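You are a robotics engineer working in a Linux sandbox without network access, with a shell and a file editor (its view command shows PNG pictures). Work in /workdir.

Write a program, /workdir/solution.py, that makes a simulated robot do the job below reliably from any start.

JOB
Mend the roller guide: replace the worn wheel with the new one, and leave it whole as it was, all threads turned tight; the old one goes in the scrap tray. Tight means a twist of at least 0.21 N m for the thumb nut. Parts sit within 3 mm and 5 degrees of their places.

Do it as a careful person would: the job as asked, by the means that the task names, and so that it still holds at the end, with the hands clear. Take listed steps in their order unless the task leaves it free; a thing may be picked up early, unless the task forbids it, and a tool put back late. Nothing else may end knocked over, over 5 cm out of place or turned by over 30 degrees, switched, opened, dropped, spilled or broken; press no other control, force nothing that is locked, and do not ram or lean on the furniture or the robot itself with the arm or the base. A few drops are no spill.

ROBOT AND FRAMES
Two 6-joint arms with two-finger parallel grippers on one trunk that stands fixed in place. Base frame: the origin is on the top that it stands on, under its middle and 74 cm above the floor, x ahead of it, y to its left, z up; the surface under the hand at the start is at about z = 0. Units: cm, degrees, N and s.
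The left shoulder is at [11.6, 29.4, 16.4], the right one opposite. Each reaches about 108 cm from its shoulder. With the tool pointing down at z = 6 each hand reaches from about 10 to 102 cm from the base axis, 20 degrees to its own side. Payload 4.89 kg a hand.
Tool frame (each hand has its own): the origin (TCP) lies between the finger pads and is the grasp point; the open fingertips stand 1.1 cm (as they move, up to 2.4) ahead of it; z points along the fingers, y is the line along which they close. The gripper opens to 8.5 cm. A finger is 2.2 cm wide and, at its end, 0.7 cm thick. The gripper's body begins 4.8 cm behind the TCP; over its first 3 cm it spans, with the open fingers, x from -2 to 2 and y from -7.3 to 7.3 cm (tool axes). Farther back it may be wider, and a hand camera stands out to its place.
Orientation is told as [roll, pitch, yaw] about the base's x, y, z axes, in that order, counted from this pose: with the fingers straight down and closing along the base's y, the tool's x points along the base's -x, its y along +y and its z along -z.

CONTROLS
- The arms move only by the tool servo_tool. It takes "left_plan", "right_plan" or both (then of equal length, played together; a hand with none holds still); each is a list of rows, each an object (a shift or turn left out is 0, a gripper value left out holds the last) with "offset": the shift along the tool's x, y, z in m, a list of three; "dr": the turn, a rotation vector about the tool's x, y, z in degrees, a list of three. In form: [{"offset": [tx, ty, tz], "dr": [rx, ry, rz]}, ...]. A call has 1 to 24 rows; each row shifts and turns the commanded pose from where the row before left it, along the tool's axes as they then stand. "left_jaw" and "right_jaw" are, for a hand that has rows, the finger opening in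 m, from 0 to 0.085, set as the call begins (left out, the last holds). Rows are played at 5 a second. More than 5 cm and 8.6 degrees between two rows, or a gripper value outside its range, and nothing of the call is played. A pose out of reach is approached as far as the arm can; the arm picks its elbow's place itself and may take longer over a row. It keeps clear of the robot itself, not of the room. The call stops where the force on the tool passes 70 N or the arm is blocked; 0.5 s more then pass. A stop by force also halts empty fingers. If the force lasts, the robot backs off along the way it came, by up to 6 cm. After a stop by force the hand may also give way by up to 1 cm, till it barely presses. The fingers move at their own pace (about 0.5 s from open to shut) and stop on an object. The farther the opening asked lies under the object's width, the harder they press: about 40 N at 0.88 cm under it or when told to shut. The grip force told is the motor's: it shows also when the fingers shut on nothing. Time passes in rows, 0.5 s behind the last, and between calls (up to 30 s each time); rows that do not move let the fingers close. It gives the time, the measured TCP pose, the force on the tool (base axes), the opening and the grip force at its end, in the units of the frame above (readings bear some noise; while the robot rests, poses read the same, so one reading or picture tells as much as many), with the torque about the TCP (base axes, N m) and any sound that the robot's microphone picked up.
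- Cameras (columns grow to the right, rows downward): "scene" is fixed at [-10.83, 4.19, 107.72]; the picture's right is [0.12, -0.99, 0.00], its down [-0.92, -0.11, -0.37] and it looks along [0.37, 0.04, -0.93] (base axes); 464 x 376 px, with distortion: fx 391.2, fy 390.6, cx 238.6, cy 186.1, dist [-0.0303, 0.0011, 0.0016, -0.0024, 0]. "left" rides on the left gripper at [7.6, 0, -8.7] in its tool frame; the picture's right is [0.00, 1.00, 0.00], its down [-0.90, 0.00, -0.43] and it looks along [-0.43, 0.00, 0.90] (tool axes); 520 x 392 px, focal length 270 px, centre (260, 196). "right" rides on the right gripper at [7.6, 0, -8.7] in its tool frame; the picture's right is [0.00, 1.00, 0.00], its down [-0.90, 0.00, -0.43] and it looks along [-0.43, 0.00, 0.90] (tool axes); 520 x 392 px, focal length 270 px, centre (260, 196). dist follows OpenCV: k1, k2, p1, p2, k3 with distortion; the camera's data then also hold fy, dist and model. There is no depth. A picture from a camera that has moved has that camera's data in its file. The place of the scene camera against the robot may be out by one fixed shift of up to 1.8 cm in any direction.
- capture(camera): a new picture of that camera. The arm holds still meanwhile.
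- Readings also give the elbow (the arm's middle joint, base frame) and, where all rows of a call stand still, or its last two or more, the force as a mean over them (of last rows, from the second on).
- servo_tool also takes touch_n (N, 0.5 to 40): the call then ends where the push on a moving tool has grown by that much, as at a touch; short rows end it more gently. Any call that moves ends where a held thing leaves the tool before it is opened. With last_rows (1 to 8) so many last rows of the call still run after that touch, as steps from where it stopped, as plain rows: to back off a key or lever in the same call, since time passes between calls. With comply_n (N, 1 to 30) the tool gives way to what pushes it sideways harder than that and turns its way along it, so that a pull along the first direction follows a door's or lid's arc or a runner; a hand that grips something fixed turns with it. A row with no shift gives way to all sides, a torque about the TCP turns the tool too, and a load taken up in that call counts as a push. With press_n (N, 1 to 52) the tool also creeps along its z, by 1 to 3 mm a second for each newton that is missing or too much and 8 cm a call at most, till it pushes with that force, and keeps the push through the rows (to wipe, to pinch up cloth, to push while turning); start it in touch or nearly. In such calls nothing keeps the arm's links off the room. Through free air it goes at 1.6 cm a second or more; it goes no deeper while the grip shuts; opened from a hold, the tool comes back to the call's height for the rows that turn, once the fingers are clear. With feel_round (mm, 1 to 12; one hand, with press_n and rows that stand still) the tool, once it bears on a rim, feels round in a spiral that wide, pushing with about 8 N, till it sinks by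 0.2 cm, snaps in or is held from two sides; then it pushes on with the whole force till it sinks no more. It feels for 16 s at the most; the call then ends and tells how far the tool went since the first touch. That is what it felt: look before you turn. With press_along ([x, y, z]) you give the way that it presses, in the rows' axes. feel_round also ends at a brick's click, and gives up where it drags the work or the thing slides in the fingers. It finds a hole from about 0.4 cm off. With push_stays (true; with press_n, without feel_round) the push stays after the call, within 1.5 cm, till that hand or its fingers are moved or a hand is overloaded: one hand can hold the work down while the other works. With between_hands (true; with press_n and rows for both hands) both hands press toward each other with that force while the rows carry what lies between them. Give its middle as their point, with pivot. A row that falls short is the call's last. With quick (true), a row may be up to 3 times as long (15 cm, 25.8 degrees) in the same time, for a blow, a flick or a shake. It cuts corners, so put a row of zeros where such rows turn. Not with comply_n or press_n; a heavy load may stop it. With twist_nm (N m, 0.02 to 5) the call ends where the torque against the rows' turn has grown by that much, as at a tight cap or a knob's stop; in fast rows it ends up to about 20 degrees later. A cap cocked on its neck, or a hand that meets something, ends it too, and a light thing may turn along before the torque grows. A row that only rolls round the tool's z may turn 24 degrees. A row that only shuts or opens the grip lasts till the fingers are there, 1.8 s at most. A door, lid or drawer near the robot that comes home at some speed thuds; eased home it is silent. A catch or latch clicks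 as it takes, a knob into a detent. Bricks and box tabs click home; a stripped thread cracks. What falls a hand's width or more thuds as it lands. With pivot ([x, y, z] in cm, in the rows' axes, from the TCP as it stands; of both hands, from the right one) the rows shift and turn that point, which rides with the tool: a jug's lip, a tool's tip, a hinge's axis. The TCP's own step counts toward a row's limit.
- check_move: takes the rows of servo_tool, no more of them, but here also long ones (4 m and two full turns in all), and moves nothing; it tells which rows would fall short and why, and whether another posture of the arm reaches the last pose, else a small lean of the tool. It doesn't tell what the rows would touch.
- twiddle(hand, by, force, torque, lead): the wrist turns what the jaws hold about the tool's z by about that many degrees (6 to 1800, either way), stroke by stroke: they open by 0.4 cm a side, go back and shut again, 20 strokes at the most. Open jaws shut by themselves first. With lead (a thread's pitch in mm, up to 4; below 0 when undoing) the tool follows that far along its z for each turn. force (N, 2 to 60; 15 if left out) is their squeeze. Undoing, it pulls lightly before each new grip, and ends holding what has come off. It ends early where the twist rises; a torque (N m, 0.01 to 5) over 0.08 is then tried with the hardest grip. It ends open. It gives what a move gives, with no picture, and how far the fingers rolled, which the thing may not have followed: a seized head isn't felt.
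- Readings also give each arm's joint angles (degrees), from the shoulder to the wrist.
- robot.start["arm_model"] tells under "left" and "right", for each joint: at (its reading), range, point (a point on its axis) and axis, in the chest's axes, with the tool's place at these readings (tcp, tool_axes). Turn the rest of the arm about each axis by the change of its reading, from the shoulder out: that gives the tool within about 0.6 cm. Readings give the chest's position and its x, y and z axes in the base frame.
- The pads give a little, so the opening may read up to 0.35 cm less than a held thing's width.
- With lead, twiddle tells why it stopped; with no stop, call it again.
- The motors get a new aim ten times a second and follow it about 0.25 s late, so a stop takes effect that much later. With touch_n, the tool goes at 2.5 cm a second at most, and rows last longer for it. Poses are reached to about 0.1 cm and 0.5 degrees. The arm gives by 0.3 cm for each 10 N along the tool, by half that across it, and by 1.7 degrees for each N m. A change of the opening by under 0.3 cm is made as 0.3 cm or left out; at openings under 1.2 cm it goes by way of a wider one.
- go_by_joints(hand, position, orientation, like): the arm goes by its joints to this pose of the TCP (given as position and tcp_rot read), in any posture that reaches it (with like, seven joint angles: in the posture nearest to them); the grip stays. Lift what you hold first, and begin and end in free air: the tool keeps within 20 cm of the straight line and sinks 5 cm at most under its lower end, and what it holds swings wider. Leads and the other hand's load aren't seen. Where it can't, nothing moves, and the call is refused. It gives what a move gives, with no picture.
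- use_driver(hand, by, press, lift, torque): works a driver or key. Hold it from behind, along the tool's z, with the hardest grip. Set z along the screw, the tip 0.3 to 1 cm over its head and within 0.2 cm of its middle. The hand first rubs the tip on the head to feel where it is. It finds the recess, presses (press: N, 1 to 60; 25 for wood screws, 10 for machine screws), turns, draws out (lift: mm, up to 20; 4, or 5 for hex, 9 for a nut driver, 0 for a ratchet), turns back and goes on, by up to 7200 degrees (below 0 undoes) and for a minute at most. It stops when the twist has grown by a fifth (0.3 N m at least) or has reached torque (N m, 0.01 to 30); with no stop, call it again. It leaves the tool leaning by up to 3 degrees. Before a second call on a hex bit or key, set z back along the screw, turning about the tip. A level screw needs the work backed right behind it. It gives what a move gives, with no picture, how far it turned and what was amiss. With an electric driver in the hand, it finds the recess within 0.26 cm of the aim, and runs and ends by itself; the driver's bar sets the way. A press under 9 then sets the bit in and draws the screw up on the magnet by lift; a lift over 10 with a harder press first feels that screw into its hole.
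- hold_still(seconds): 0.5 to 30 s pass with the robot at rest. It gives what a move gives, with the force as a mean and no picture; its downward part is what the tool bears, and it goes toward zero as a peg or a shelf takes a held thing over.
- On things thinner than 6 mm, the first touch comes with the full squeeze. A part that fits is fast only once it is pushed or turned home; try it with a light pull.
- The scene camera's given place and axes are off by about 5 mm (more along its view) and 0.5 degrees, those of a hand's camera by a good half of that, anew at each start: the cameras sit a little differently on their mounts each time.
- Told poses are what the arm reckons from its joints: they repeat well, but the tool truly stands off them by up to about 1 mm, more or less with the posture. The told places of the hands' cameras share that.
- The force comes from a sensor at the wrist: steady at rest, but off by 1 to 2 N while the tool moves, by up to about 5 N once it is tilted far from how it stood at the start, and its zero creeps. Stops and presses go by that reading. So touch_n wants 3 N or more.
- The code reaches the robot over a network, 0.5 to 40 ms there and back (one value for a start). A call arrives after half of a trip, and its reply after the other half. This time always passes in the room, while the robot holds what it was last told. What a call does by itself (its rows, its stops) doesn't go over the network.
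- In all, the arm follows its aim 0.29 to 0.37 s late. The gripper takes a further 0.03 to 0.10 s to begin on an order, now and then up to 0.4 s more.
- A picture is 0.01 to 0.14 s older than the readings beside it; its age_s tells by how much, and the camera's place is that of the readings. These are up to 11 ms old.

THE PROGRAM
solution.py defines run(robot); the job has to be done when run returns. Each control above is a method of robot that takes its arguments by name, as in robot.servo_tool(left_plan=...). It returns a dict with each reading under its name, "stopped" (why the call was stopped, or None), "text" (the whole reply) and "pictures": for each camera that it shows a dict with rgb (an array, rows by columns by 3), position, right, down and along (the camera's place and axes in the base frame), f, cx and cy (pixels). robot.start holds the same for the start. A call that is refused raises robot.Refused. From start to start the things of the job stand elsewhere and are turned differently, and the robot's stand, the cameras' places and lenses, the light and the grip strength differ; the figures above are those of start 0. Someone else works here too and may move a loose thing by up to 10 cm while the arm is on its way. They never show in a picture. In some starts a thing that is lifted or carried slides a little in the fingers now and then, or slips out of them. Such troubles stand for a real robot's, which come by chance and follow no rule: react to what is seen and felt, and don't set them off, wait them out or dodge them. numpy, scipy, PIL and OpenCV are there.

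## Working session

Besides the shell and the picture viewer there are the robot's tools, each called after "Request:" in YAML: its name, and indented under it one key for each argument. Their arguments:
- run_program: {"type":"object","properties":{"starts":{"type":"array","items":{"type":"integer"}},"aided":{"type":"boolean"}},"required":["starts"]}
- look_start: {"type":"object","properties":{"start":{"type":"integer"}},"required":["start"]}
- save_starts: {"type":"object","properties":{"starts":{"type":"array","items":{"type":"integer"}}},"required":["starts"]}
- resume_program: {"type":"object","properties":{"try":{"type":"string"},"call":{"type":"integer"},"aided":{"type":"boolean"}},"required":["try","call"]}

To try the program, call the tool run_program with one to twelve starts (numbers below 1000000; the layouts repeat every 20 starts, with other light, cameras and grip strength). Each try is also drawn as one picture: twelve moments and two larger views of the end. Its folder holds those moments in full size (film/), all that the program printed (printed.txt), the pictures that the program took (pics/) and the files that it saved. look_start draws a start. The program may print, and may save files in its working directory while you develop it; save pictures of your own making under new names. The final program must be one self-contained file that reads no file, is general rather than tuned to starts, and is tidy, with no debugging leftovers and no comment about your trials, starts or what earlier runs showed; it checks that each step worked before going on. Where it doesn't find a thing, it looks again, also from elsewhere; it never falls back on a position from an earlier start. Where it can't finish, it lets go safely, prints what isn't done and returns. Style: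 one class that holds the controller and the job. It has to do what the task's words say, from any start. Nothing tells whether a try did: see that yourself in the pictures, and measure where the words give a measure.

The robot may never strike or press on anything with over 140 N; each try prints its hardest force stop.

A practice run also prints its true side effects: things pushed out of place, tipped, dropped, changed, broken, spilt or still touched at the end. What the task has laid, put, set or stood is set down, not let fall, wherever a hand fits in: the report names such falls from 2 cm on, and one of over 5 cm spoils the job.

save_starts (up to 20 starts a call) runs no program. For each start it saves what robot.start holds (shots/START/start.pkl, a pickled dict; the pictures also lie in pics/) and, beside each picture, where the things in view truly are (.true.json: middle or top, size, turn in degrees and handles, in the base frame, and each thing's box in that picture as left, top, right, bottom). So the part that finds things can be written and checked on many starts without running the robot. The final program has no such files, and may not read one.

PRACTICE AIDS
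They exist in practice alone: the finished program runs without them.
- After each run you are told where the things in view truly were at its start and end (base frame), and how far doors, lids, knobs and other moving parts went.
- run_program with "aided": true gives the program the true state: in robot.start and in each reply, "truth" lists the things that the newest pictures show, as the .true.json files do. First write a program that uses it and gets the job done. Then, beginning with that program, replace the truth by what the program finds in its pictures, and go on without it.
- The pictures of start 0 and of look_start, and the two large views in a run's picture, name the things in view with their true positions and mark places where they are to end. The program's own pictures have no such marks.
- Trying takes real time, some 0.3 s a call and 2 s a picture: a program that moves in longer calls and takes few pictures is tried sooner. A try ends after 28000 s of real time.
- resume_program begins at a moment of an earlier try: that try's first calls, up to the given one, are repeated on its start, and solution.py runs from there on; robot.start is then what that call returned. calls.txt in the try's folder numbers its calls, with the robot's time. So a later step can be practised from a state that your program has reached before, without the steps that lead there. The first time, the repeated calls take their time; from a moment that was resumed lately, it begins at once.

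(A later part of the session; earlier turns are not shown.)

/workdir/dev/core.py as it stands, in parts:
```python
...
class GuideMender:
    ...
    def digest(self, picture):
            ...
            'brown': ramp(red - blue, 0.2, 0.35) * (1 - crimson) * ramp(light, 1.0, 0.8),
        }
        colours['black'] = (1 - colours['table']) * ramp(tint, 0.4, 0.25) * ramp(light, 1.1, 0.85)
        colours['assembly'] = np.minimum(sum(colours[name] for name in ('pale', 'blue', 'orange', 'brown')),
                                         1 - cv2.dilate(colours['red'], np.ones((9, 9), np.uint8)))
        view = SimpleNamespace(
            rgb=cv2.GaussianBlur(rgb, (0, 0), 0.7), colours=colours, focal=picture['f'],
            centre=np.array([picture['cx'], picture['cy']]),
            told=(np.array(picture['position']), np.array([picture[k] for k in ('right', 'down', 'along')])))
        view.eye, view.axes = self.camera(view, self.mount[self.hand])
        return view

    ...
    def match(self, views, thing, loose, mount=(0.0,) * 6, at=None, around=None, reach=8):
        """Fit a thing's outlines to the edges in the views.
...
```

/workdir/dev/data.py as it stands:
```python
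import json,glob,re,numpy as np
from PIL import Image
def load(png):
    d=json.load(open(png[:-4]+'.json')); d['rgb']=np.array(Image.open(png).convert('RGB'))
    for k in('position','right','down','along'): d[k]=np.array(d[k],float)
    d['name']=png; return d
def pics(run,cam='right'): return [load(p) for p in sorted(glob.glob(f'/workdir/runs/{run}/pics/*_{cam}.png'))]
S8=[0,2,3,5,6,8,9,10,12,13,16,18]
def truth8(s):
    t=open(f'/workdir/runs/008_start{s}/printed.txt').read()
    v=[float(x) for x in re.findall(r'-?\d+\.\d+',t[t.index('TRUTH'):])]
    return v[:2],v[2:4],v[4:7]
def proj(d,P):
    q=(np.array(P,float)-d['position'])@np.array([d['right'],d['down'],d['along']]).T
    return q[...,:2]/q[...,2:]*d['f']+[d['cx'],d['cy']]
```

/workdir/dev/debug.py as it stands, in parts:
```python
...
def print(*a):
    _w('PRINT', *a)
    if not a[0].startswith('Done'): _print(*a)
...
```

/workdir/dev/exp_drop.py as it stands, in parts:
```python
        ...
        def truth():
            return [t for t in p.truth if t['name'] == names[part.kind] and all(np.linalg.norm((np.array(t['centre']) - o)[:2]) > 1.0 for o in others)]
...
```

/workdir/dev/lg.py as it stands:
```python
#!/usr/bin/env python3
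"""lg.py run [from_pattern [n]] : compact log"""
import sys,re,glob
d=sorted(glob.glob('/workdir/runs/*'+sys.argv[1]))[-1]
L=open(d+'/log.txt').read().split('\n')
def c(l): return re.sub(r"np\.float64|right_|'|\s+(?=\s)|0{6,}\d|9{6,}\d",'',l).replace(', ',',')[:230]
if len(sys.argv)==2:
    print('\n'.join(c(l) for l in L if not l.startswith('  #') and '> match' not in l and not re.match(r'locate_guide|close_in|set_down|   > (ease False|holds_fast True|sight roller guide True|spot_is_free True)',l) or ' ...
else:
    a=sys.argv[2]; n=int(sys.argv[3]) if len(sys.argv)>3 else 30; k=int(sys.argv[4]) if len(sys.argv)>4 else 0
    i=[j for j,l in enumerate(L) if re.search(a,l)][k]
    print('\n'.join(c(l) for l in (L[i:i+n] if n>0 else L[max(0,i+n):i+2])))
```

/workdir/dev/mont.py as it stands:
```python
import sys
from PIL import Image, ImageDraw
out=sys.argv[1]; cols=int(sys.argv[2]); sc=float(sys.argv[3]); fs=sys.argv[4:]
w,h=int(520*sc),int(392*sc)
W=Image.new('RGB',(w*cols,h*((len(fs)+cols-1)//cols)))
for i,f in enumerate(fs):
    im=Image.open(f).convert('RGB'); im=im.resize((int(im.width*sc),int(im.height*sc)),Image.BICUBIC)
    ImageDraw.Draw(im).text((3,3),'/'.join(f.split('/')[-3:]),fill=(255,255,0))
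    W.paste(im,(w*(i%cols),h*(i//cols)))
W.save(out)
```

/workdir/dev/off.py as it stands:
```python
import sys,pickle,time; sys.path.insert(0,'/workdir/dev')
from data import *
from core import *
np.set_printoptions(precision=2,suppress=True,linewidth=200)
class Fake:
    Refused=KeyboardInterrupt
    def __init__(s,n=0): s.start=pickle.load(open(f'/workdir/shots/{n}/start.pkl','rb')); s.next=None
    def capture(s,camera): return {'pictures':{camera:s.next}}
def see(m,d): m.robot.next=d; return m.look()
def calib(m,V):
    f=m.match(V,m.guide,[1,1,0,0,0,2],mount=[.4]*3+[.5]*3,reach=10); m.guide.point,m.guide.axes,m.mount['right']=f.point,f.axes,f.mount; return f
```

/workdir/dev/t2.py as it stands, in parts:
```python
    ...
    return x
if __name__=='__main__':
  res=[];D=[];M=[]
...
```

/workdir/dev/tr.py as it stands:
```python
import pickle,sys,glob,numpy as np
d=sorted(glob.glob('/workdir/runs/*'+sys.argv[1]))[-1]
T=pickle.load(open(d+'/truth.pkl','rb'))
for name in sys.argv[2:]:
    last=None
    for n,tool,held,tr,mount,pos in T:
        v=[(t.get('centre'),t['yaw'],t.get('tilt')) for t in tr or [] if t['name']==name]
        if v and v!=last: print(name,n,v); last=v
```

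```bash
cd /workdir && for s in 0 1 3 5 6 8 10 11 13 15 16 18; do echo "-- $s"; grep -E "^DROP|^MISHAP|Error" runs/012_start$s/log.txt | sed 's/  */ /g; s/\[ /[/g' | cut -c1-110; done; for s in 0 5; do python dev/tr.py 012_start$s leaflet; done
```

```text
-- 0
DROP nut from [-26.58 -7.02 7.1 ] to [-25.63 -6.73 1.2 ] 0 ok 1.0
DROP nut from [4.13 -8.15 20.5 ] to [6. -6.72 1.2 ] 0 ok 2.4
DROP bar from [-2.24 11.13 13.09] to [-1.72 7.08 0.6 ] 0 unseen 4.1
DROP wheel from [-11.06 -9.8 12.75] to [-8.99 -8.31 1.1 ] 0 ok 2.6
DROP spacer from [-0.04 0.04 17.5 ] to [0.08 -0.1 5. ] 0 unseen 0.2
DROP spacer from [-18.79 -1.88 17.08] to [-19.49 -2.53 0.9 ] 0 ok 1.0
DROP worn wheel from [-7. -6.68 23.83] to [0.88 -10.7 1.1 ] 180 ok 8.8
DROP wheel from [0. 0. 17.5] to [-0.22 4.5 2.5 ] 175 ok 4.5
DROP spacer from [-7.73 -1.9 17.5 ] to [-11.32 -2.4 2.4 ] 0 ok 3.6
DROP wheel from [-4.51 -4.66 17.5 ] to [-6.22 -6.1 1.1 ] 0 ok 2.2
DROP nut from [6. -6.74 11.84] to [11.18 -9.2 1.3 ] 53 ok 5.7
DROP nut from [-23.57 -6.07 11.19] to [-26.92 -8.11 1.2 ] 180 ok 3.9
MISHAP it is no longer where it was
MISHAP it is no longer where it was
MISHAP the fingers met something
MISHAP it is no longer where it was
MISHAP it is no longer where it was
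-- 1
DROP nut from [-15.57 -3.61 17.5 ] to [-18.84 -13.69 1.3 ] 53 ok 10.6
DROP nut from [25.56 -5.73 7.1 ] to [24.84 -5.16 1.2 ] 0 ok 0.9
DROP bar from [2.89 6.52 16. ] to [1.58 5.3 0.6 ] 180 unseen 1.8
DROP wheel from [-8.03 8.34 16.22] to [-5.42 5.87 2.3 ] 0 ok 3.6
DROP spacer from [0.53 -6.96 14.03] to [0.43 -6.31 0.9 ] 0 ok 0.7
DROP worn wheel from [-0.12 0.03 17.5 ] to [0.02 -0.1 3. ] 0 unseen 0.2
DROP worn wheel from [-0.04 0.01 17.5 ] to [0.01 -0.13 3. ] 0 unseen 0.1
DROP worn wheel from [-28.67 -10.94 29.31] to [-24.96 -11.03 1.1 ] 0 ok 3.7
DROP wheel from [8.14 -4.78 17.5 ] to [12.62 -6.08 1.1 ] 0 ok 4.7
DROP spacer from [0.44 -5.7 17.11] to [-0.18 -5.03 0.9 ] 0 ok 0.9
MISHAP it is no longer where it was
DROP nut from [20.45 -3.23 12.75] to [16.13 -8.86 1.2 ] 180 ok 7.1
MISHAP it is no longer where it was
DROP wheel from [8.9 -4.49 17.5 ] to [9.92 -5.09 2.6 ] 90 ok 1.2
MISHAP it is no longer where it was
DROP nut from [16.41 -9.02 11.1 ] to [16.13 -8.86 1.2 ] 180 ok 0.3
-- 3
DROP nut from [-15.09 8.43 11.5 ] to [-14.77 7.89 1.2 ] 0 ok 0.6
DROP nut from [13.22 0.02 17.5 ] to [13.17 0.06 11.4 ] 0 unseen 0.1
DROP nut from [11.78 9.37 11.04] to [11.96 8.88 1.2 ] 0 ok 0.5
DROP bar from [0.52 -13. 9.71] to [0.6 -7.5 0.6] 0 ok 5.5
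DROP wheel from [-0.02 0.05 17.5 ] to [-0.14 -0.03 7. ] 0 unseen 0.1
DROP wheel from [0.42 13.98 9.93] to [0.73 12.18 1.1 ] 0 ok 1.8
DROP spacer from [-6.62 11.6 9.51] to [-5.26 9.76 0.9 ] 0 ok 2.3
DROP worn wheel from [-6.75 -3.55 17.5 ] to [0.76 -3.81 2.4 ] 148 unseen 7.5
DROP wheel from [4.04 0.05 17.5 ] to [9.83 9.81 1.1 ] 180 ok 11.3
DROP spacer from [-4.55 8.62 11.37] to [-5.17 9.57 0.9 ] 0 ok 1.1
DROP wheel from [0.81 7.23 17.5 ] to [0.93 8.79 1.1 ] 0 ok 1.6
MISHAP the fingers met something
MISHAP it is no longer where it was
DROP nut from [-13.43 2.06 17.5 ] to [24.61 18.84 1.5 ] 90 ok 41.6
DROP wheel from [6.3 5.77 17.5 ] to [7.24 6.9 1.1 ] 180 ok 1.5
DROP spacer from [-4.68 8.76 8.1 ] to [-3.27 9.48 1.1 ] 90 unseen 1.6
DROP wheel from [0.62 4.4 17.5 ] to [0.63 7.89 1.1 ] 0 ok 3.5
MISHAP it is no longer where it was
-- 5
DROP nut from [-10.63 9.1 8.5 ] to [-10.79 8.34 1.2 ] 0 ok 0.8
DROP nut from [17.75 -5.83 22. ] to [17.3 -5.14 1.2 ] 0 ok 0.8
DROP wheel from [0.22 5.03 17.5 ] to [1.27 12.4 1.1 ] 180 ok 7.4
DROP spacer from [-0.01 0.09 17.5 ] to [-0.04 0. 5. ] 0 unseen 0.1
DROP spacer from [0.02 -0. 17.5 ] to [0. 0.11 5. ] 0 unseen 0.1
DROP spacer from [-0.03 0.01 17.5 ] to [-0.01 -0.01 5. ] 0 unseen 0.0
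DROP worn wheel from [-6.46 -3.28 17.5 ] to [7.03 -14. 2.6 ] 57 unseen 17.2
MISHAP the fingers did not get it
DROP wheel from [1.41 12.36 12.68] to [16.02 8.11 1.1 ] 0 ok 15.2
DROP bar from [-23.5 -12.22 32.5 ] to [-27.67 -12.51 0.6 ] 0 ok 4.2
DROP nut from [16.76 -4.35 17.5 ] to [6.93 -9.5 1.3 ] 50 ok 11.1
DROP nut from [-12.67 1.34 17.5 ] to [-2.58 14.6 1.2 ] 180 ok 16.7
DROP wheel from [1.33 12.38 10.28] to [16.02 8.11 1.1 ] 0 ok 15.3
DROP bar from [-19.95 -11.44 13.42] to [-23.57 -12.21 0.6 ] 0 ok 3.7
MISHAP it is no longer where it was
DROP nut from [-4.81 9.46 12.66] to [-4.88 10.3 1.2 ] 180 ok 0.8
-- 6
DROP nut from [-14.49 -1.51 17.5 ] to [-14.89 -2.32 2.8 ] 53 unseen 0.9
DROP nut from [16.81 -0.92 17.5 ] to [17.45 -0.4 1.3 ] 53 ok 0.8
DROP bar from [0.29 3.66 16. ] to [0.02 6.43 0.6 ] 0 ok 2.8
DROP wheel from [-6.13 -11.2 12.46] to [-5.99 -13.46 1.1 ] 0 ok 2.3
DROP spacer from [-13.19 -11.26 8.5 ] to [-9.37 -9.99 0.9 ] 0 ok 4.0
DROP worn wheel from [-2.45 3.58 17.5 ] to [-3.3 6.24 2.3 ] 180 ok 2.8
DROP wheel from [1.48 -8.81 14.45] to [1.62 -10.36 1.1 ] 0 ok 1.6
DROP spacer from [-6.1 -6.91 15.84] to [-8.58 -9.46 0.9 ] 0 ok 3.6
DROP wheel from [-0. 0. 17.5] to [-1.99 -6.06 1.1 ] 180 ok 6.4
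MISHAP the fingers met something
MISHAP it is no longer where it was
MISHAP it is no longer where it was
DROP spacer from [-6.66 -7.65 13.09] to [-7.38 -8.46 0.9 ] 0 ok 1.1
MISHAP it is no longer where it was
-- 8
DROP nut from [-13.46 -2.18 17.5 ] to [-14.81 -16.13 1.3 ] 53 ok 14.0
DROP nut from [22.1 -2.17 11.01] to [21.19 -1.87 1.2 ] 0 ok 1.0
DROP bar from [0.13 3.58 16. ] to [-0.1 0. 8.8] 0 unseen 3.6
DROP wheel from [-5. -9.85 13.27] to [-3.93 -8.13 1.1 ] 0 ok 2.0
DROP spacer from [0.01 0.05 17.5 ] to [-0.11 -0.02 5. ] 0 unseen 0.1
DROP spacer from [1.71 5.39 17.5 ] to [2.59 6.09 0.9 ] 0 ok 1.1
DROP worn wheel from [-12.3 1.77 17.5 ] to [-12. 6.47 1.1 ] 180 ok 4.7
DROP wheel from [10.34 11.99 10.82] to [11.31 12.73 1.1 ] 0 ok 1.2
DROP spacer from [1.66 3.51 17.5 ] to None None unseen None
DROP wheel from [-3.85 -8.07 10.94] to [-3.93 -8.14 1.1 ] 0 ok 0.1
DROP bar from [-0.06 8.5 16. ] to [-1.49 14.06 0.6 ] 0 unseen 5.7
DROP nut from [19.44 -1.49 17.21] to [23.78 -5.99 1.5 ] 90 unseen 6.2
DROP nut from [-13.03 -3.05 17.5 ] to [-28.78 -37.9 1.5 ] 90 unseen 38.2
DROP wheel from [11.34 12.84 9.42] to [11.91 11.43 1.1 ] 0 ok 1.5
DROP wheel from [-3.81 -8.17 10.98] to [-2.13 -8.54 1.1 ] 0 ok 1.7
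-- 10
DROP nut from [-20.85 -1.4 8.96] to [-20.28 -1.29 1.2 ] 0 ok 0.6
DROP nut from [19.11 -7.04 11.07] to [19.04 -6.68 1.2 ] 0 ok 0.4
DROP bar from [-20.76 5.65 15. ] to [-17.19 4.43 1.8 ] 5 unseen 3.8
DROP wheel from [-13.53 -13.57 20.03] to [-13.33 -13.67 1.1 ] 0 ok 0.2
DROP spacer from [2.65 12.24 9.88] to [2.19 9.67 0.9 ] 0 ok 2.6
DROP worn wheel from [-0.01 -0.01 17.5 ] to [-0.08 0.08 3. ] 0 unseen 0.1
DROP worn wheel from [-6.7 -4.28 17.5 ] to [1.65 -7.42 1.1 ] 180 ok 8.9
DROP wheel from [0. -0. 17.5] to [-3.93 13.76 1.1 ] 0 ok 14.3
DROP spacer from [2.17 8.45 13.04] to [3.78 11.39 1.1 ] 90 ok 3.4
DROP wheel from [-13.31 -13.72 16.16] to [-15.53 -13.38 1.1 ] 0 ok 2.2
DROP nut from [17.57 -4.7 17.5 ] to [17.08 -16.06 1.2 ] 180 ok 11.4
DROP nut from [-20.28 -1.42 15.95] to [-17.88 1.91 1.5 ] 90 unseen 4.1
DROP wheel from [0. -0. 17.5] to [4.45 20.09 1.1 ] 180 ok 20.6
MISHAP it is no longer where it was
MISHAP the fingers did not get it
MISHAP it is no longer where it was
-- 11
DROP nut from [-12.86 -9.1 25. ] to [-12.77 -8.68 1.2 ] 0 ok 0.4
DROP nut from [14.85 -1.91 17.5 ] to [15.13 -8.43 1.5 ] 90 unseen 6.5
DROP bar from [0.73 7.3 15.8 ] to [0.64 6.02 0.6 ] 180 unseen 1.3
DROP wheel from [-12.19 -10.13 25.72] to [-0.26 -9.27 1.1 ] 0 ok 12.0
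DROP spacer from [-3.43 2.24 17.5 ] to [-0.06 0.01 5. ] 0 unseen 4.0
DROP spacer from [-3.43 2.23 17.5 ] to [-0.05 0.03 5. ] 0 unseen 4.0
DROP spacer from [-6.89 4.41 17.5 ] to [-3.57 2.23 2.4 ] 0 unseen 4.0
DROP worn wheel from [2.58 -3.24 17.5 ] to [-0.04 0.01 3. ] 0 unseen 4.2
DROP worn wheel from [4.87 -6.59 17.5 ] to [2.42 -4.78 2. ] 24 unseen 3.0
DROP wheel from [0. -0. 17.5] to None None unseen None
DROP wheel from [-0.11 -6.83 17.5 ] to None None ok None
DROP nut from [-9.08 -5.88 17.5 ] to None None ok None
DROP wheel from [-3.04 -9.9 13.34] to None None ok None
MISHAP it is no longer where it was
-- 13
DROP nut from [-13.21 0.05 17.5 ] to [-13.27 0.24 11.4 ] 0 unseen 0.2
DROP nut from [-20.87 -2.74 7.79] to [-20.24 -2.58 1.2 ] 0 ok 0.6
DROP nut from [14.72 -1.52 17.5 ] to [14.34 -1.08 10.6 ] 0 unseen 0.6
DROP wheel from [0.02 0.1 17.5 ] to [-0.04 0.08 7. ] 0 unseen 0.1
DROP wheel from [-1.35 -2.01 17.5 ] to [-0.05 0.15 7. ] 0 unseen 2.5
DROP wheel from [-0.03 -0.01 17.5 ] to [-0.04 0.09 7. ] 0 unseen 0.1
MISHAP the fingers met something
MISHAP the fingers met something
MISHAP the fingers met something
DROP worn wheel from [-14.53 -9.99 11.5 ] to [-11.99 -9.01 1.1 ] 0 unseen 2.7
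MISHAP the fingers did not get it
DROP bar from [2.93 6.54 16. ] to [3.58 8.93 0.6 ] 0 ok 2.5
DROP nut from [-16.97 -1.59 17.5 ] to [17.78 8.26 2.4 ] 0 ok 36.1
DROP bar from [2.81 6.29 16. ] to [3.48 9.53 0.6 ] 0 ok 3.3
MISHAP it is no longer where it was
-- 15
DROP nut from [-20.38 0.24 10.73] to [-19.69 0.19 1.2 ] 0 ok 0.7
DROP nut from [11.12 10.26 7.1 ] to [11.2 9.88 1.2 ] 0 ok 0.4
DROP bar from [0.41 -3.9 16. ] to [-0.08 0.01 8.8 ] 0 unseen 3.9
DROP bar from [0.57 -10.62 12.89] to [0.61 -8.09 0.6 ] 0 ok 2.5
DROP wheel from [0.7 7.05 17.5 ] to [2.02 15.9 1.1 ] 180 ok 8.9
DROP spacer from [-0.07 -0.01 17.5 ] to [-0.09 -0.08 5. ] 0 unseen 0.1
DROP spacer from [-3.74 7.36 16.6 ] to [-3.97 15.7 1.1 ] 90 ok 8.3
DROP worn wheel from [-5.72 5.3 17.5 ] to [-2.89 2.72 2.6 ] 0 unseen 3.8
DROP wheel from [0. -0. 17.5] to [3.31 5.42 1.9 ] 20 ok 6.3
MISHAP it is no longer where it was
DROP wheel from [1.66 8.07 16.97] to [1.31 11.92 1.1 ] 180 ok 3.9
DROP bar from [0.65 -8.03 15.52] to [0.5 -7.98 0.6 ] 0 ok 0.2
MISHAP the fingers did not get it
DROP nut from [-16.45 -0.02 17.5 ] to [14.01 17.61 1.2 ] 0 ok 35.2
MISHAP it is no longer where it was
DROP wheel from [0.44 2.05 17.5 ] to [-0.99 11.42 1.1 ] 180 ok 9.5
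DROP bar from [0.43 -3.95 16. ] to [0.4 -7.88 0.6 ] 0 ok 3.9
MISHAP it is no longer where it was
-- 16
DROP nut from [-21.05 -11.64 7.1 ] to [-20.43 -11.05 1.2 ] 0 ok 0.9
DROP nut from [24.09 -2.47 8. ] to [23.29 -2.17 1.2 ] 0 ok 0.9
DROP bar from [0.66 7.37 15.75] to [1.29 6.66 0.6 ] 180 unseen 1.0
DROP wheel from [-6.78 -7.59 17. ] to [-5.01 -5.73 1.1 ] 0 ok 2.6
DROP spacer from [-0. 0.04 17.5 ] to [-0.02 0.05 5. ] 0 unseen 0.0
DROP spacer from [0.17 13.88 6.92] to [0.58 11.05 0.9 ] 0 ok 2.9
DROP worn wheel from [10.49 -5.97 22. ] to [8.9 -4.44 2.6 ] 123 unseen 2.2
DROP wheel from [0. -0. 17.5] to [2.68 23.25 2.6 ] 90 unseen 23.4
DROP spacer from [0.37 2.87 17.5 ] to [0.29 13.95 0.9 ] 0 ok 11.1
MISHAP it is no longer where it was
DROP nut from [21.96 -2.08 10. ] to [26.71 -10.73 1.2 ] 180 ok 9.9
DROP nut from [-16.77 -6.7 15.28] to [-16.19 -8.96 1.5 ] 90 unseen 2.3
DROP spacer from [0.72 7.09 16.51] to [-0.01 16.15 1.1 ] 90 ok 9.1
MISHAP it is no longer where it was
-- 18
DROP nut from [-19.52 -6.12 9.71] to [-18.96 -5.59 1.2 ] 0 ok 0.8
DROP nut from [13.2 -0.04 17.5 ] to [13.26 0.09 11.4 ] 0 unseen 0.1
DROP nut from [17.16 -3.91 17.5 ] to [23.14 -5.2 1.5 ] 90 unseen 6.1
DROP bar from [1.16 -10.78 11.36] to [1.35 -12.47 0.6 ] 0 ok 1.7
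DROP wheel from [-0.02 -0.01 17.5 ] to [0.08 0.03 7. ] 0 unseen 0.1
DROP wheel from [2.87 2.94 17.5 ] to [0.03 0.03 7. ] 0 unseen 4.1
DROP wheel from [8.87 11.23 12.67] to [8.06 8.95 1.1 ] 0 ok 2.4
DROP spacer from [-0.01 -0. 17.5 ] to [0.05 0.05 5. ] 0 unseen 0.1
DROP spacer from [-7.2 11.13 9.63] to [-5.77 4.64 0.9 ] 0 ok 6.6
DROP worn wheel from [-0. 0.02 17.5 ] to [0.06 0.04 3. ] 0 unseen 0.1
DROP worn wheel from [7.05 -4.49 17.5 ] to [-2.26 -8.45 1.1 ] 180 ok 10.1
DROP wheel from [-0. 0. 17.5] to [0.34 13.15 1.1 ] 0 ok 13.2
DROP wheel from [3.59 3.39 17.5 ] to [3.34 4.75 2. ] 25 ok 1.4
DROP bar from [1.16 -7.62 15.54] to [1.24 -9.55 2.6 ] 8 unseen 1.9
DROP nut from [-14.99 -2.02 17.5 ] to [-27.06 -1.95 1.2 ] 180 ok 12.1
DROP wheel from [0.67 9.71 13.66] to [0.64 11.25 1.1 ] 0 ok 1.5
MISHAP it is no longer where it was
DROP nut from [-23.73 -1.81 8.5 ] to [-24.76 -2.15 1.2 ] 180 ok 1.1
leaflet 9 [([48.3, 18.3, 13.3], -75.0, 0)]
leaflet 395 [([48.9, 18.7, 13.3], -75.0, 0)]
leaflet 9 [([43.6, 1.3, 13.3], -97.0, 0)]
leaflet 326 [([47.3, 2.5, 13.3], -88.0, 0)]
```

```bash
cd /workdir && grep -l "slipped" runs/0{09,10,11}*/log.txt; for r in $(grep -l "slipped" runs/0{09,10,11}*/log.txt); do d=$(basename $(dirname $r)); echo "== $d"; python dev/lg.py $d 'slipped' -9 | cut -c1-170; done
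```

```text
runs/009_start7/log.txt
runs/011_start12/log.txt
runs/011_start19/log.txt
== 009_start7
 # 142 260.9 r 1 {jaw: (0.024)} [31.41,18.1,13.23] [0.0,-0.1,-109.8] F [-2.37,0.03,0.95] T [0.01,0.0,0.02] w 3.12 33.6 
 # 143 264.4 r 14 [31.44,18.11,13.38] [-0.2,-0.2,-139.7] F [-3.0,0.7,0.4] T [-0.08,-0.03,-0.01] w 3.12 33.9 
 # 144 265.4 r 2 [31.43,18.11,13.38] [-0.2,0.0,-139.8] F [-1.76,0.58,0.4] T [-0.08,-0.12,-0.01] w 3.12 34.0 
 # 145 266.9 r 4 [31.43,18.1,13.63] [-0.1,0.0,-139.8] F [-0.44,0.08,-0.14] T [-0.02,-0.04,-0.01] w 3.12 34.2 
 > holds_fast False
 # 146 268.0 r 2 [31.45,18.03,17.98] [-0.1,0.0,-139.8] F [0.3,0.7,-0.1] T [-0.1,0.04,-0.03] w 3.12 34.1 
park 
 # 147 check every row is in reach
 # 148 271.0 r 11 [10.11,13.19,14.97] [-0.2,-0.1,135.5] F [0.1,0.5,0.0] T [-0.09,0.03,-0.02] w 2.44 0.1 STOP [heard: thud,stopped in row 11 (right hand): the held thing l
PRINT With the thumb nut 2: it slipped out of the fingers.
back_off 
== 011_start12
 # 165 293.6 r 1 {jaw: (0.020)} [21.46,0.06,10.81] [0.0,-0.3,89.9] F [0.15,-0.2,0.61] T [-0.02,0.0,-0.01] w 2.8 35.8 
 # 166 294.7 r 2 [21.46,0.06,10.81] [0.0,-0.3,89.9] F [0.26,-0.12,0.47] T [0.07,0.02,0.05] w 2.8 35.5 
 > ease False
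 # 167 296.5 r 6 {touch_n: 18} [21.43,0.02,13.65] [0.0,-0.3,89.9] F [0.2,0.1,-3.1] T [-0.01,0.03,-0.01] w 2.8 35.7 
 # 168 297.6 r 2 [21.4,0.03,17.97] [0.0,-0.3,89.9] F [0.4,0.0,-2.8] T [0.0,0.05,-0.02] w 2.8 36.1 
park 
 # 169 check every row is in reach
 # 170 298.6 r 2 [21.41,0.11,24.0] [-0.1,0.1,89.9] F [-0.1,0.3,-3.1] T [-0.03,-0.03,-0.01] w 2.8 35.7 
 # 171 300.2 r 6 [33.87,-10.93,23.98] [0.0,-0.2,101.0] F [0.1,-0.1,-0.1] T [-0.01,0.01,-0.02] w 2.13 0.1 STOP [heard: thud,stopped in row 5 (right hand): the held thing l
PRINT With the tie bar: it slipped out of the fingers.
back_off 
== 011_start19
 # 181 304.8 r 12 {jaw: 0.07} [26.53,0.13,15.94] [-0.2,0.0,90.0] F [-0.7,-0.4,-0.1] T [0.08,-0.08,-0.02] w 7.07 0.0 
 # 182 305.6 r 1 [26.54,0.13,15.95] [-0.2,0.0,89.9] F [-0.55,0.33,-0.22] T [-0.07,-0.09,-0.02] w 7.07 0.0 
close_in upper wheel [26.53 0.11 5.9 ] 90.02740114492333 4.23 
 # 183 307.1 r 4 [26.51,0.11,13.05] [-0.2,0.0,89.9] F [-0.39,0.43,-0.79] T [-0.08,-0.05,-0.02] w 7.07 0.1 
 # 184 309.5 r 9 {touch_n: 8} [26.53,0.08,8.68] [-0.2,0.0,89.9] F [-0.6,0.5,-0.5] T [-0.07,-0.04,0.0] w 7.07 0.1 
 # 185 311.2 r 1 {jaw: (0.045)} [26.51,0.12,8.73] [-0.2,0.0,89.9] F [-0.82,0.46,0.26] T [-0.03,-0.08,0.0] w 5.22 38.1 
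 # 186 312.2 r 2 [26.51,0.12,8.72] [-0.2,0.0,89.9] F [-0.86,0.27,-0.02] T [-0.04,-0.13,0.0] w 5.22 37.4 
 > ease False
 # 187 314.2 r 8 {touch_n: 18} [26.52,0.11,12.14] [0.2,-0.1,89.9] F [-0.8,0.6,-1.1] T [-0.06,-0.09,-0.03] w 4.48 0.0 STOP [stopped in row 8 (right hand): the held thing l
PRINT With the upper wheel: it slipped out of the fingers.
back_off 
```

```bash
cd /workdir && python - <<'EOF'
import re
for run,lo,hi in (('012_start5',305,327),('012_start0',375,396)):
    print(run)
    for l in open(f'runs/{run}/log.txt'):
        m=re.match(r'  # (\d+) (.*)',l)
        if m and lo<=int(m.group(1))<=hi: print(re.sub(r"np\.float64|right_|'|\s+(?=\s)|0{6,}\d|9{6,}\d",'',l).replace(', ',',')[:130].rstrip())
EOF
```

```text
012_start5
 # 305 500.1 r 3 {jaw: 0.07} [14.26,11.08,17.49] [-0.1,0.1,-90.0] F [0.0,0.1,0.4] T [-0.01,-0.01,0.01] w 7.01 0.1
 # 306 501.4 r 3 {jaw: 0.085} [14.24,11.08,29.05] [-0.1,0.2,-90.1] F [0.6,0.1,-0.1] T [0.0,0.06,0.01] w 8.48 0.0
 # 307 502.2 r 1 [14.24,11.09,29.02] [-0.1,0.1,-90.1] F [0.5,0.28,-0.23] T [-0.03,0.03,0.01] w 8.48 0.0
 # 308 capture
 # 309 507.8 r 24 [14.22,11.1,28.99] [-0.3,0.0,90.0] F [0.1,0.2,0.6] T [-0.02,0.01,0.02] w 8.48 0.0
 # 310 508.6 r 1 [14.22,11.1,29.0] [-0.3,0.0,89.9] F [0.23,0.05,0.59] T [-0.01,0.02,0.02] w 8.48 0.0
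 # 311 capture
 # 312 check every row is in reach
 # 313 512.0 r 13 {jaw: 0.05} [32.52,-28.86,25.8] [0.0,0.1,120.1] F [0.2,0.2,0.3] T [-0.01,0.02,0.04] w 4.99 0.1
 # 314 513.4 r 4 [32.44,-28.9,9.64] [0.1,0.0,119.6] F [0.7,0.7,0.7] T [-0.08,0.06,0.05] w 4.99 0.1
 # 315 514.2 r 1 [32.43,-28.89,9.61] [0.0,0.1,119.6] F [0.57,0.54,0.56] T [-0.06,0.04,0.04] w 4.99 0.1
 # 316 capture
 # 317 516.0 r 5 [32.51,-28.86,5.61] [0.2,-0.1,119.6] F [0.89,0.29,0.34] T [-0.05,0.1,0.02] w 4.99 0.1
 # 318 518.0 r 7 {touch_n: 8} [32.52,-28.86,2.6] [0.3,-0.1,119.6] F [0.3,0.5,0.5] T [-0.07,0.02,0.03] w 4.99 0.0
 # 319 519.3 r 1 {jaw: (0.020)} [32.5,-28.86,2.6] [0.2,0.0,119.6] F [0.32,0.43,0.84] T [-0.25,-0.06,-0.04] w 2.82 29.9
 # 320 capture
 # 321 520.4 r 2 [32.47,-28.88,7.57] [0.2,-0.1,119.6] F [0.4,0.4,-2.5] T [-0.06,0.04,0.01] w 2.82 29.4
 # 322 523.0 r 9 [34.13,-17.65,32.52] [-0.1,0.0,110.4] F [0.1,0.0,-2.3] T [0.01,-0.02,0.03] w 2.82 29.9
 # 323 524.2 r 3 {jaw: 0.05} [31.68,-5.54,32.54] [-0.1,0.1,101.5] F [0.4,0.2,0.4] T [0.0,0.02,0.03] w 4.96 0.1 [heard: thud]
 # 324 525.1 r 1 {jaw: 0.085} [31.64,-5.57,28.99] [0.0,0.1,101.5] F [0.7,0.0,0.5] T [0.02,0.09,0.03] w 8.51 0.0
 # 325 525.9 r 1 [31.63,-5.58,28.99] [-0.1,0.0,101.5] F [0.63,0.18,0.37] T [-0.02,0.11,0.03] w 8.51 0.0
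 # 326 capture
 # 327 526.9 r 1 [31.63,-5.56,29.51] [-0.1,0.0,101.5] F [0.8,0.3,-0.1] T [-0.03,0.1,0.01] w 8.51 0.1
012_start0
 # 375 597.4 r 1 [33.29,-14.7,10.04] [0.3,0.2,120.0] F [-0.15,0.44,-0.43] T [-0.06,-0.01,0.01] w 4.03 0.1
 # 376 capture
 # 377 598.9 r 1 {jaw: 0.0503} [33.29,-14.7,10.03] [0.3,0.2,120.0] F [-0.11,0.46,-0.38] T [-0.09,0.01,0.01] w 5.03 0.0
 # 378 600.1 r 3 [33.31,-14.77,16.53] [0.2,0.2,120.0] F [-0.1,-0.4,-0.5] T [0.04,-0.01,-0.02] w 5.03 0.0
 # 379 check every row is in reach
 # 380 602.2 r 7 {jaw: 0.07} [36.95,10.95,9.91] [0.1,0.1,134.9] F [-0.4,-0.1,-0.5] T [0.03,-0.05,0.0] w 7.03 0.1
 # 381 603.1 r 1 [36.98,10.92,9.94] [-0.1,-0.1,134.9] F [-0.36,-0.37,-0.53] T [0.11,-0.06,0.01] w 7.03 0.0
 # 382 capture
 # 383 604.8 r 5 [37.12,10.81,5.85] [-0.1,-0.1,134.9] F [-0.41,-0.17,0.1] T [0.03,-0.07,0.01] w 7.03 0.0
 # 384 606.1 r 3 [37.11,10.81,5.85] [-0.1,-0.1,134.9] F [-0.4,-0.29,0.27] T [0.04,-0.05,0.02] w 7.03 0.0
 # 385 607.4 r 3 [36.98,10.89,5.84] [0.2,0.2,135.3] F [-0.84,-0.69,-0.13] T [0.12,-0.14,0.01] w 7.03 0.1
 # 386 608.6 r 3 [37.1,10.9,5.81] [0.2,0.2,135.3] F [-1.17,-1.03,0.07] T [0.13,-0.16,0.01] w 7.03 0.0
 # 387 609.9 r 3 [37.12,10.8,5.92] [-0.1,-0.2,134.8] F [-0.52,-0.55,-0.15] T [0.05,-0.06,0.01] w 7.03 0.0
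 # 388 612.2 r 7 {touch_n: 8} [37.04,10.87,2.95] [-0.2,-0.1,134.8] F [-1.5,-1.1,1.4] T [0.02,-0.11,0.0] w 7.03 0.0 STOP
 # 389 613.3 r 1 {jaw: 0.0803} [37.03,10.87,2.96] [-0.2,-0.1,134.8] F [-0.9,-0.57,0.81] T [0.04,-0.06,0.01] w 8.03 0.1
 # 390 615.1 r 6 [37.06,10.82,16.55] [-0.3,-0.1,134.8] F [-0.9,-0.5,-0.8] T [0.05,-0.12,-0.01] w 8.03 0.1
 # 391 check every row is in reach
 # 392 616.4 r 3 {jaw: 0.046} [35.27,21.42,11.45] [0.3,0.0,150.2] F [-0.6,-0.2,0.3] T [0.02,-0.09,0.0] w 4.62 0.0
 # 393 617.3 r 1 [35.3,21.41,10.13] [0.1,-0.1,150.1] F [-0.1,-0.1,0.8] T [0.01,-0.01,0.02] w 4.62 0.1
 # 394 618.2 r 1 [35.29,21.41,10.13] [0.1,-0.1,149.6] F [-0.3,-0.31,0.82] T [0.11,-0.06,0.02] w 4.62 0.1
 # 395 capture
 # 396 619.3 r 1 {jaw: 0.0562} [35.29,21.41,10.12] [0.1,-0.1,149.6] F [-0.44,-0.74,0.43] T [0.11,-0.07,0.02] w 5.62 0.0
```

```bash
cd /workdir && python - <<'EOF'
import pickle,numpy as np
np.set_printoptions(precision=1,suppress=True)
for run in ('012_start5','012_start0'):
    T=pickle.load(open(f'runs/{run}/truth.pkl','rb')); last=None; prev=None
    for n,tool,held,tr,mount,pos in T:
        v=[(t['centre'],t['yaw']) for t in tr or [] if t['name']=='leaflet']
        if v:
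            if last and v!=last: print(run,'unchanged at',prev,'changed at',n)
            last=v; prev=n
T=pickle.load(open(f'runs/012_start11/truth.pkl','rb'))
print([(n,len(tr or [])) for n,_,_,tr,_,_ in T][-40:])
EOF
python dev/mont.py dev/m.png 4 0.95 $(ls runs/012_start5/film/*.png | sed -n '7,14p') $(ls runs/012_start0/film/*.png | sed -n '11,14p')
```

```text
012_start5 unchanged at 320 changed at 326
012_start0 unchanged at 382 changed at 395
[(311, 0), (314, 0), (317, 0), (320, 0), (324, 0), (327, 0), (330, 0), (333, 0), (337, 0), (342, 0), (348, 0), (351, 0), (354, 0), (357, 0), (361, 0), (364, 0), (367, 0), (370, 0), (375, 0), (381, 0), (385, 0), (392, 0), (395, 0), (398, 0), (401, 0), (405, 0), (408, 0), (411, 0), (414, 0), (419, 0), (425, 0), (431, 0), (434, 0), (437, 0), (440, 0), (444, 0), (447, 0), (450, 0), (453, 0), (458, 0)]
```

View /workdir/dev/m.png

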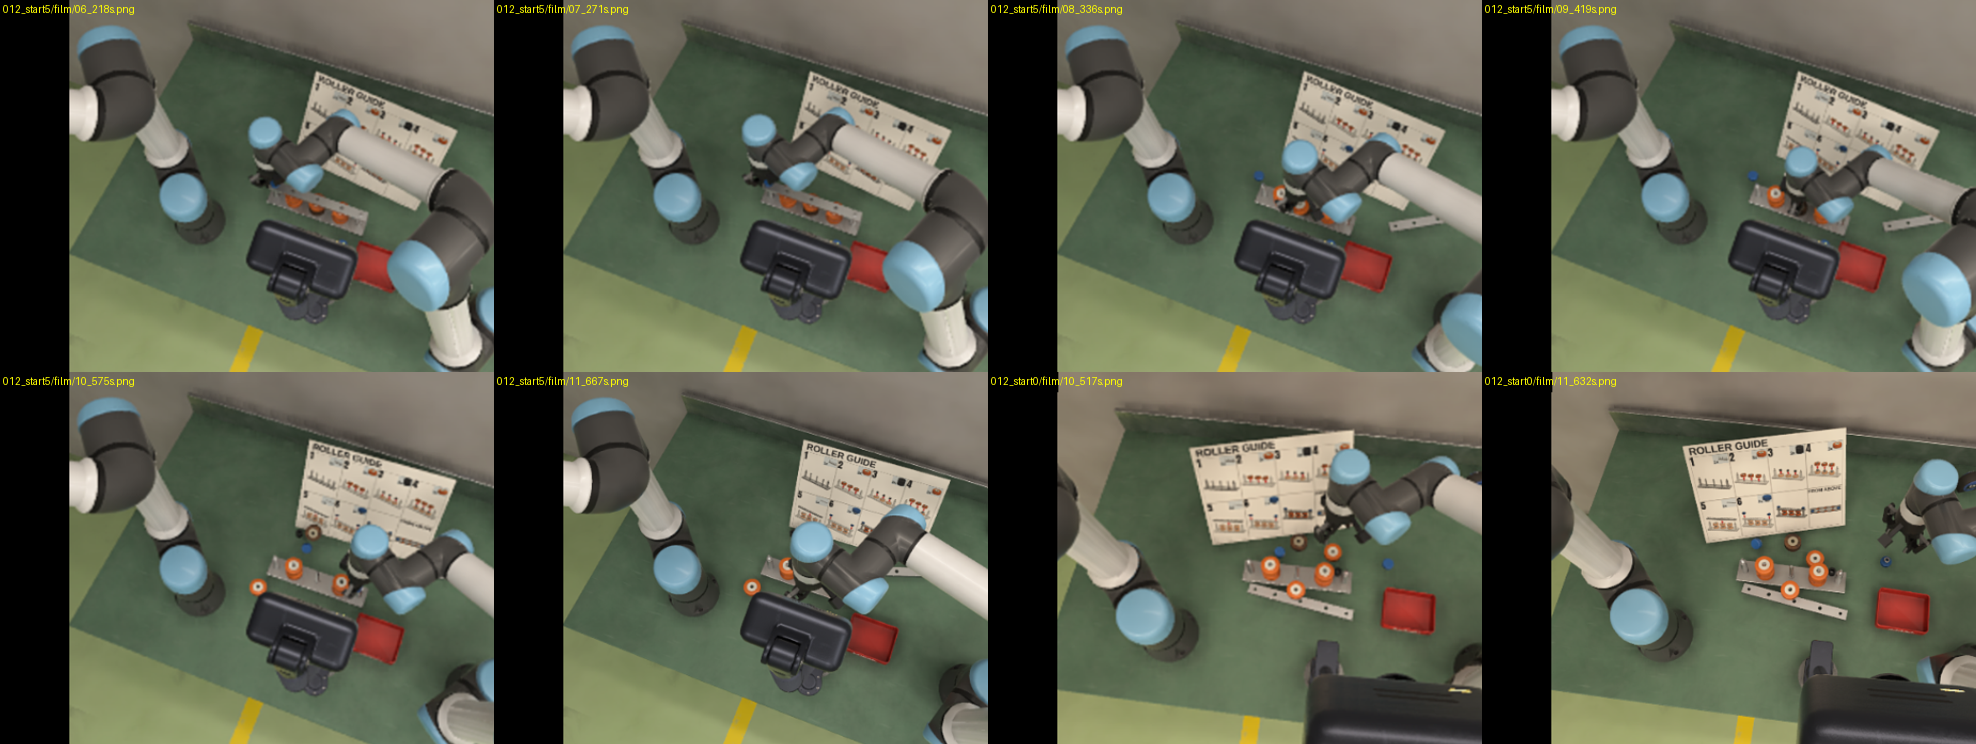

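```bash
cd /workdir/dev && cat > drops.py <<'EOF'
from off import *
import cv2
def all_drops():
    out=[]
    for s in (0,1,3,5,6,8,10,11,13,15,16,18):
        run=f'012_start{s}'; P=None
        for kind,t,caps,mount,gp,ga,tp,ta in pickle.load(open(f'/workdir/runs/{run}/drops.pkl','rb')):
            if t is None: continue
            if P is None:
                P=[(np.array(json.load(open(p[:-4]+'.json'))['position']),p) for p in sorted(glob.glob(f'/workdir/runs/{run}/pics/*_right.png'))]; k=0
            fs=[]
            for c in caps:
                j=next((j for j in range(k,len(P)) if np.linalg.norm(P[j][0]-c)<0.012),None)
                if j is not None: fs.append(P[j][1]); k=j+1
            out.append(SimpleNamespace(s=s,kind=kind,t=t,files=fs,mount=mount,gp=gp,ga=ga,tp=tp,ta=ta))
    return out
if __name__=='__main__':
    D=all_drops(); print(len(D), [len(d.files) for d in D].count(2)); print(D[5].t)
    tiles=[]
    for i,d in enumerate(D):
        z=d.t['centre'][2]; tilt=d.t['tilt']
        odd=(d.kind=='nut' and tilt>0) or (d.kind!='bar' and (tilt%180>3 or 1.3<z<2.9))
        if not odd or len(d.files)<2: continue
        row=[]
        for f in d.files[:2]:
            p=load(f); u=proj(p,d.t['centre']); 
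            c=cv2.getRectSubPix(p['rgb'],(64,64),(float(u[0]),float(u[1]))); row.append(cv2.resize(c,(160,160),interpolation=cv2.INTER_CUBIC))
        im=np.hstack(row); cv2.putText(im,f'{i} {d.kind} {tilt} z{z}',(2,12),0,0.45,(255,255,0),1); tiles.append(im)
    print(len(tiles))
    while len(tiles)%6: tiles.append(0*tiles[0])
    Image.fromarray(np.vstack([np.hstack(tiles[i:i+6]) for i in range(0,len(tiles),6)])).save('m.png')
EOF
python drops.py
```

```text
153 153
{'name': 'black spacer', 'centre': [28.9, -9.5, 0.9], 'size': [2.2, 2.2, 1.8], 'yaw': -95.0, 'tilt': 0, 'foot_top_z': [0.0, 1.8]}
41
```

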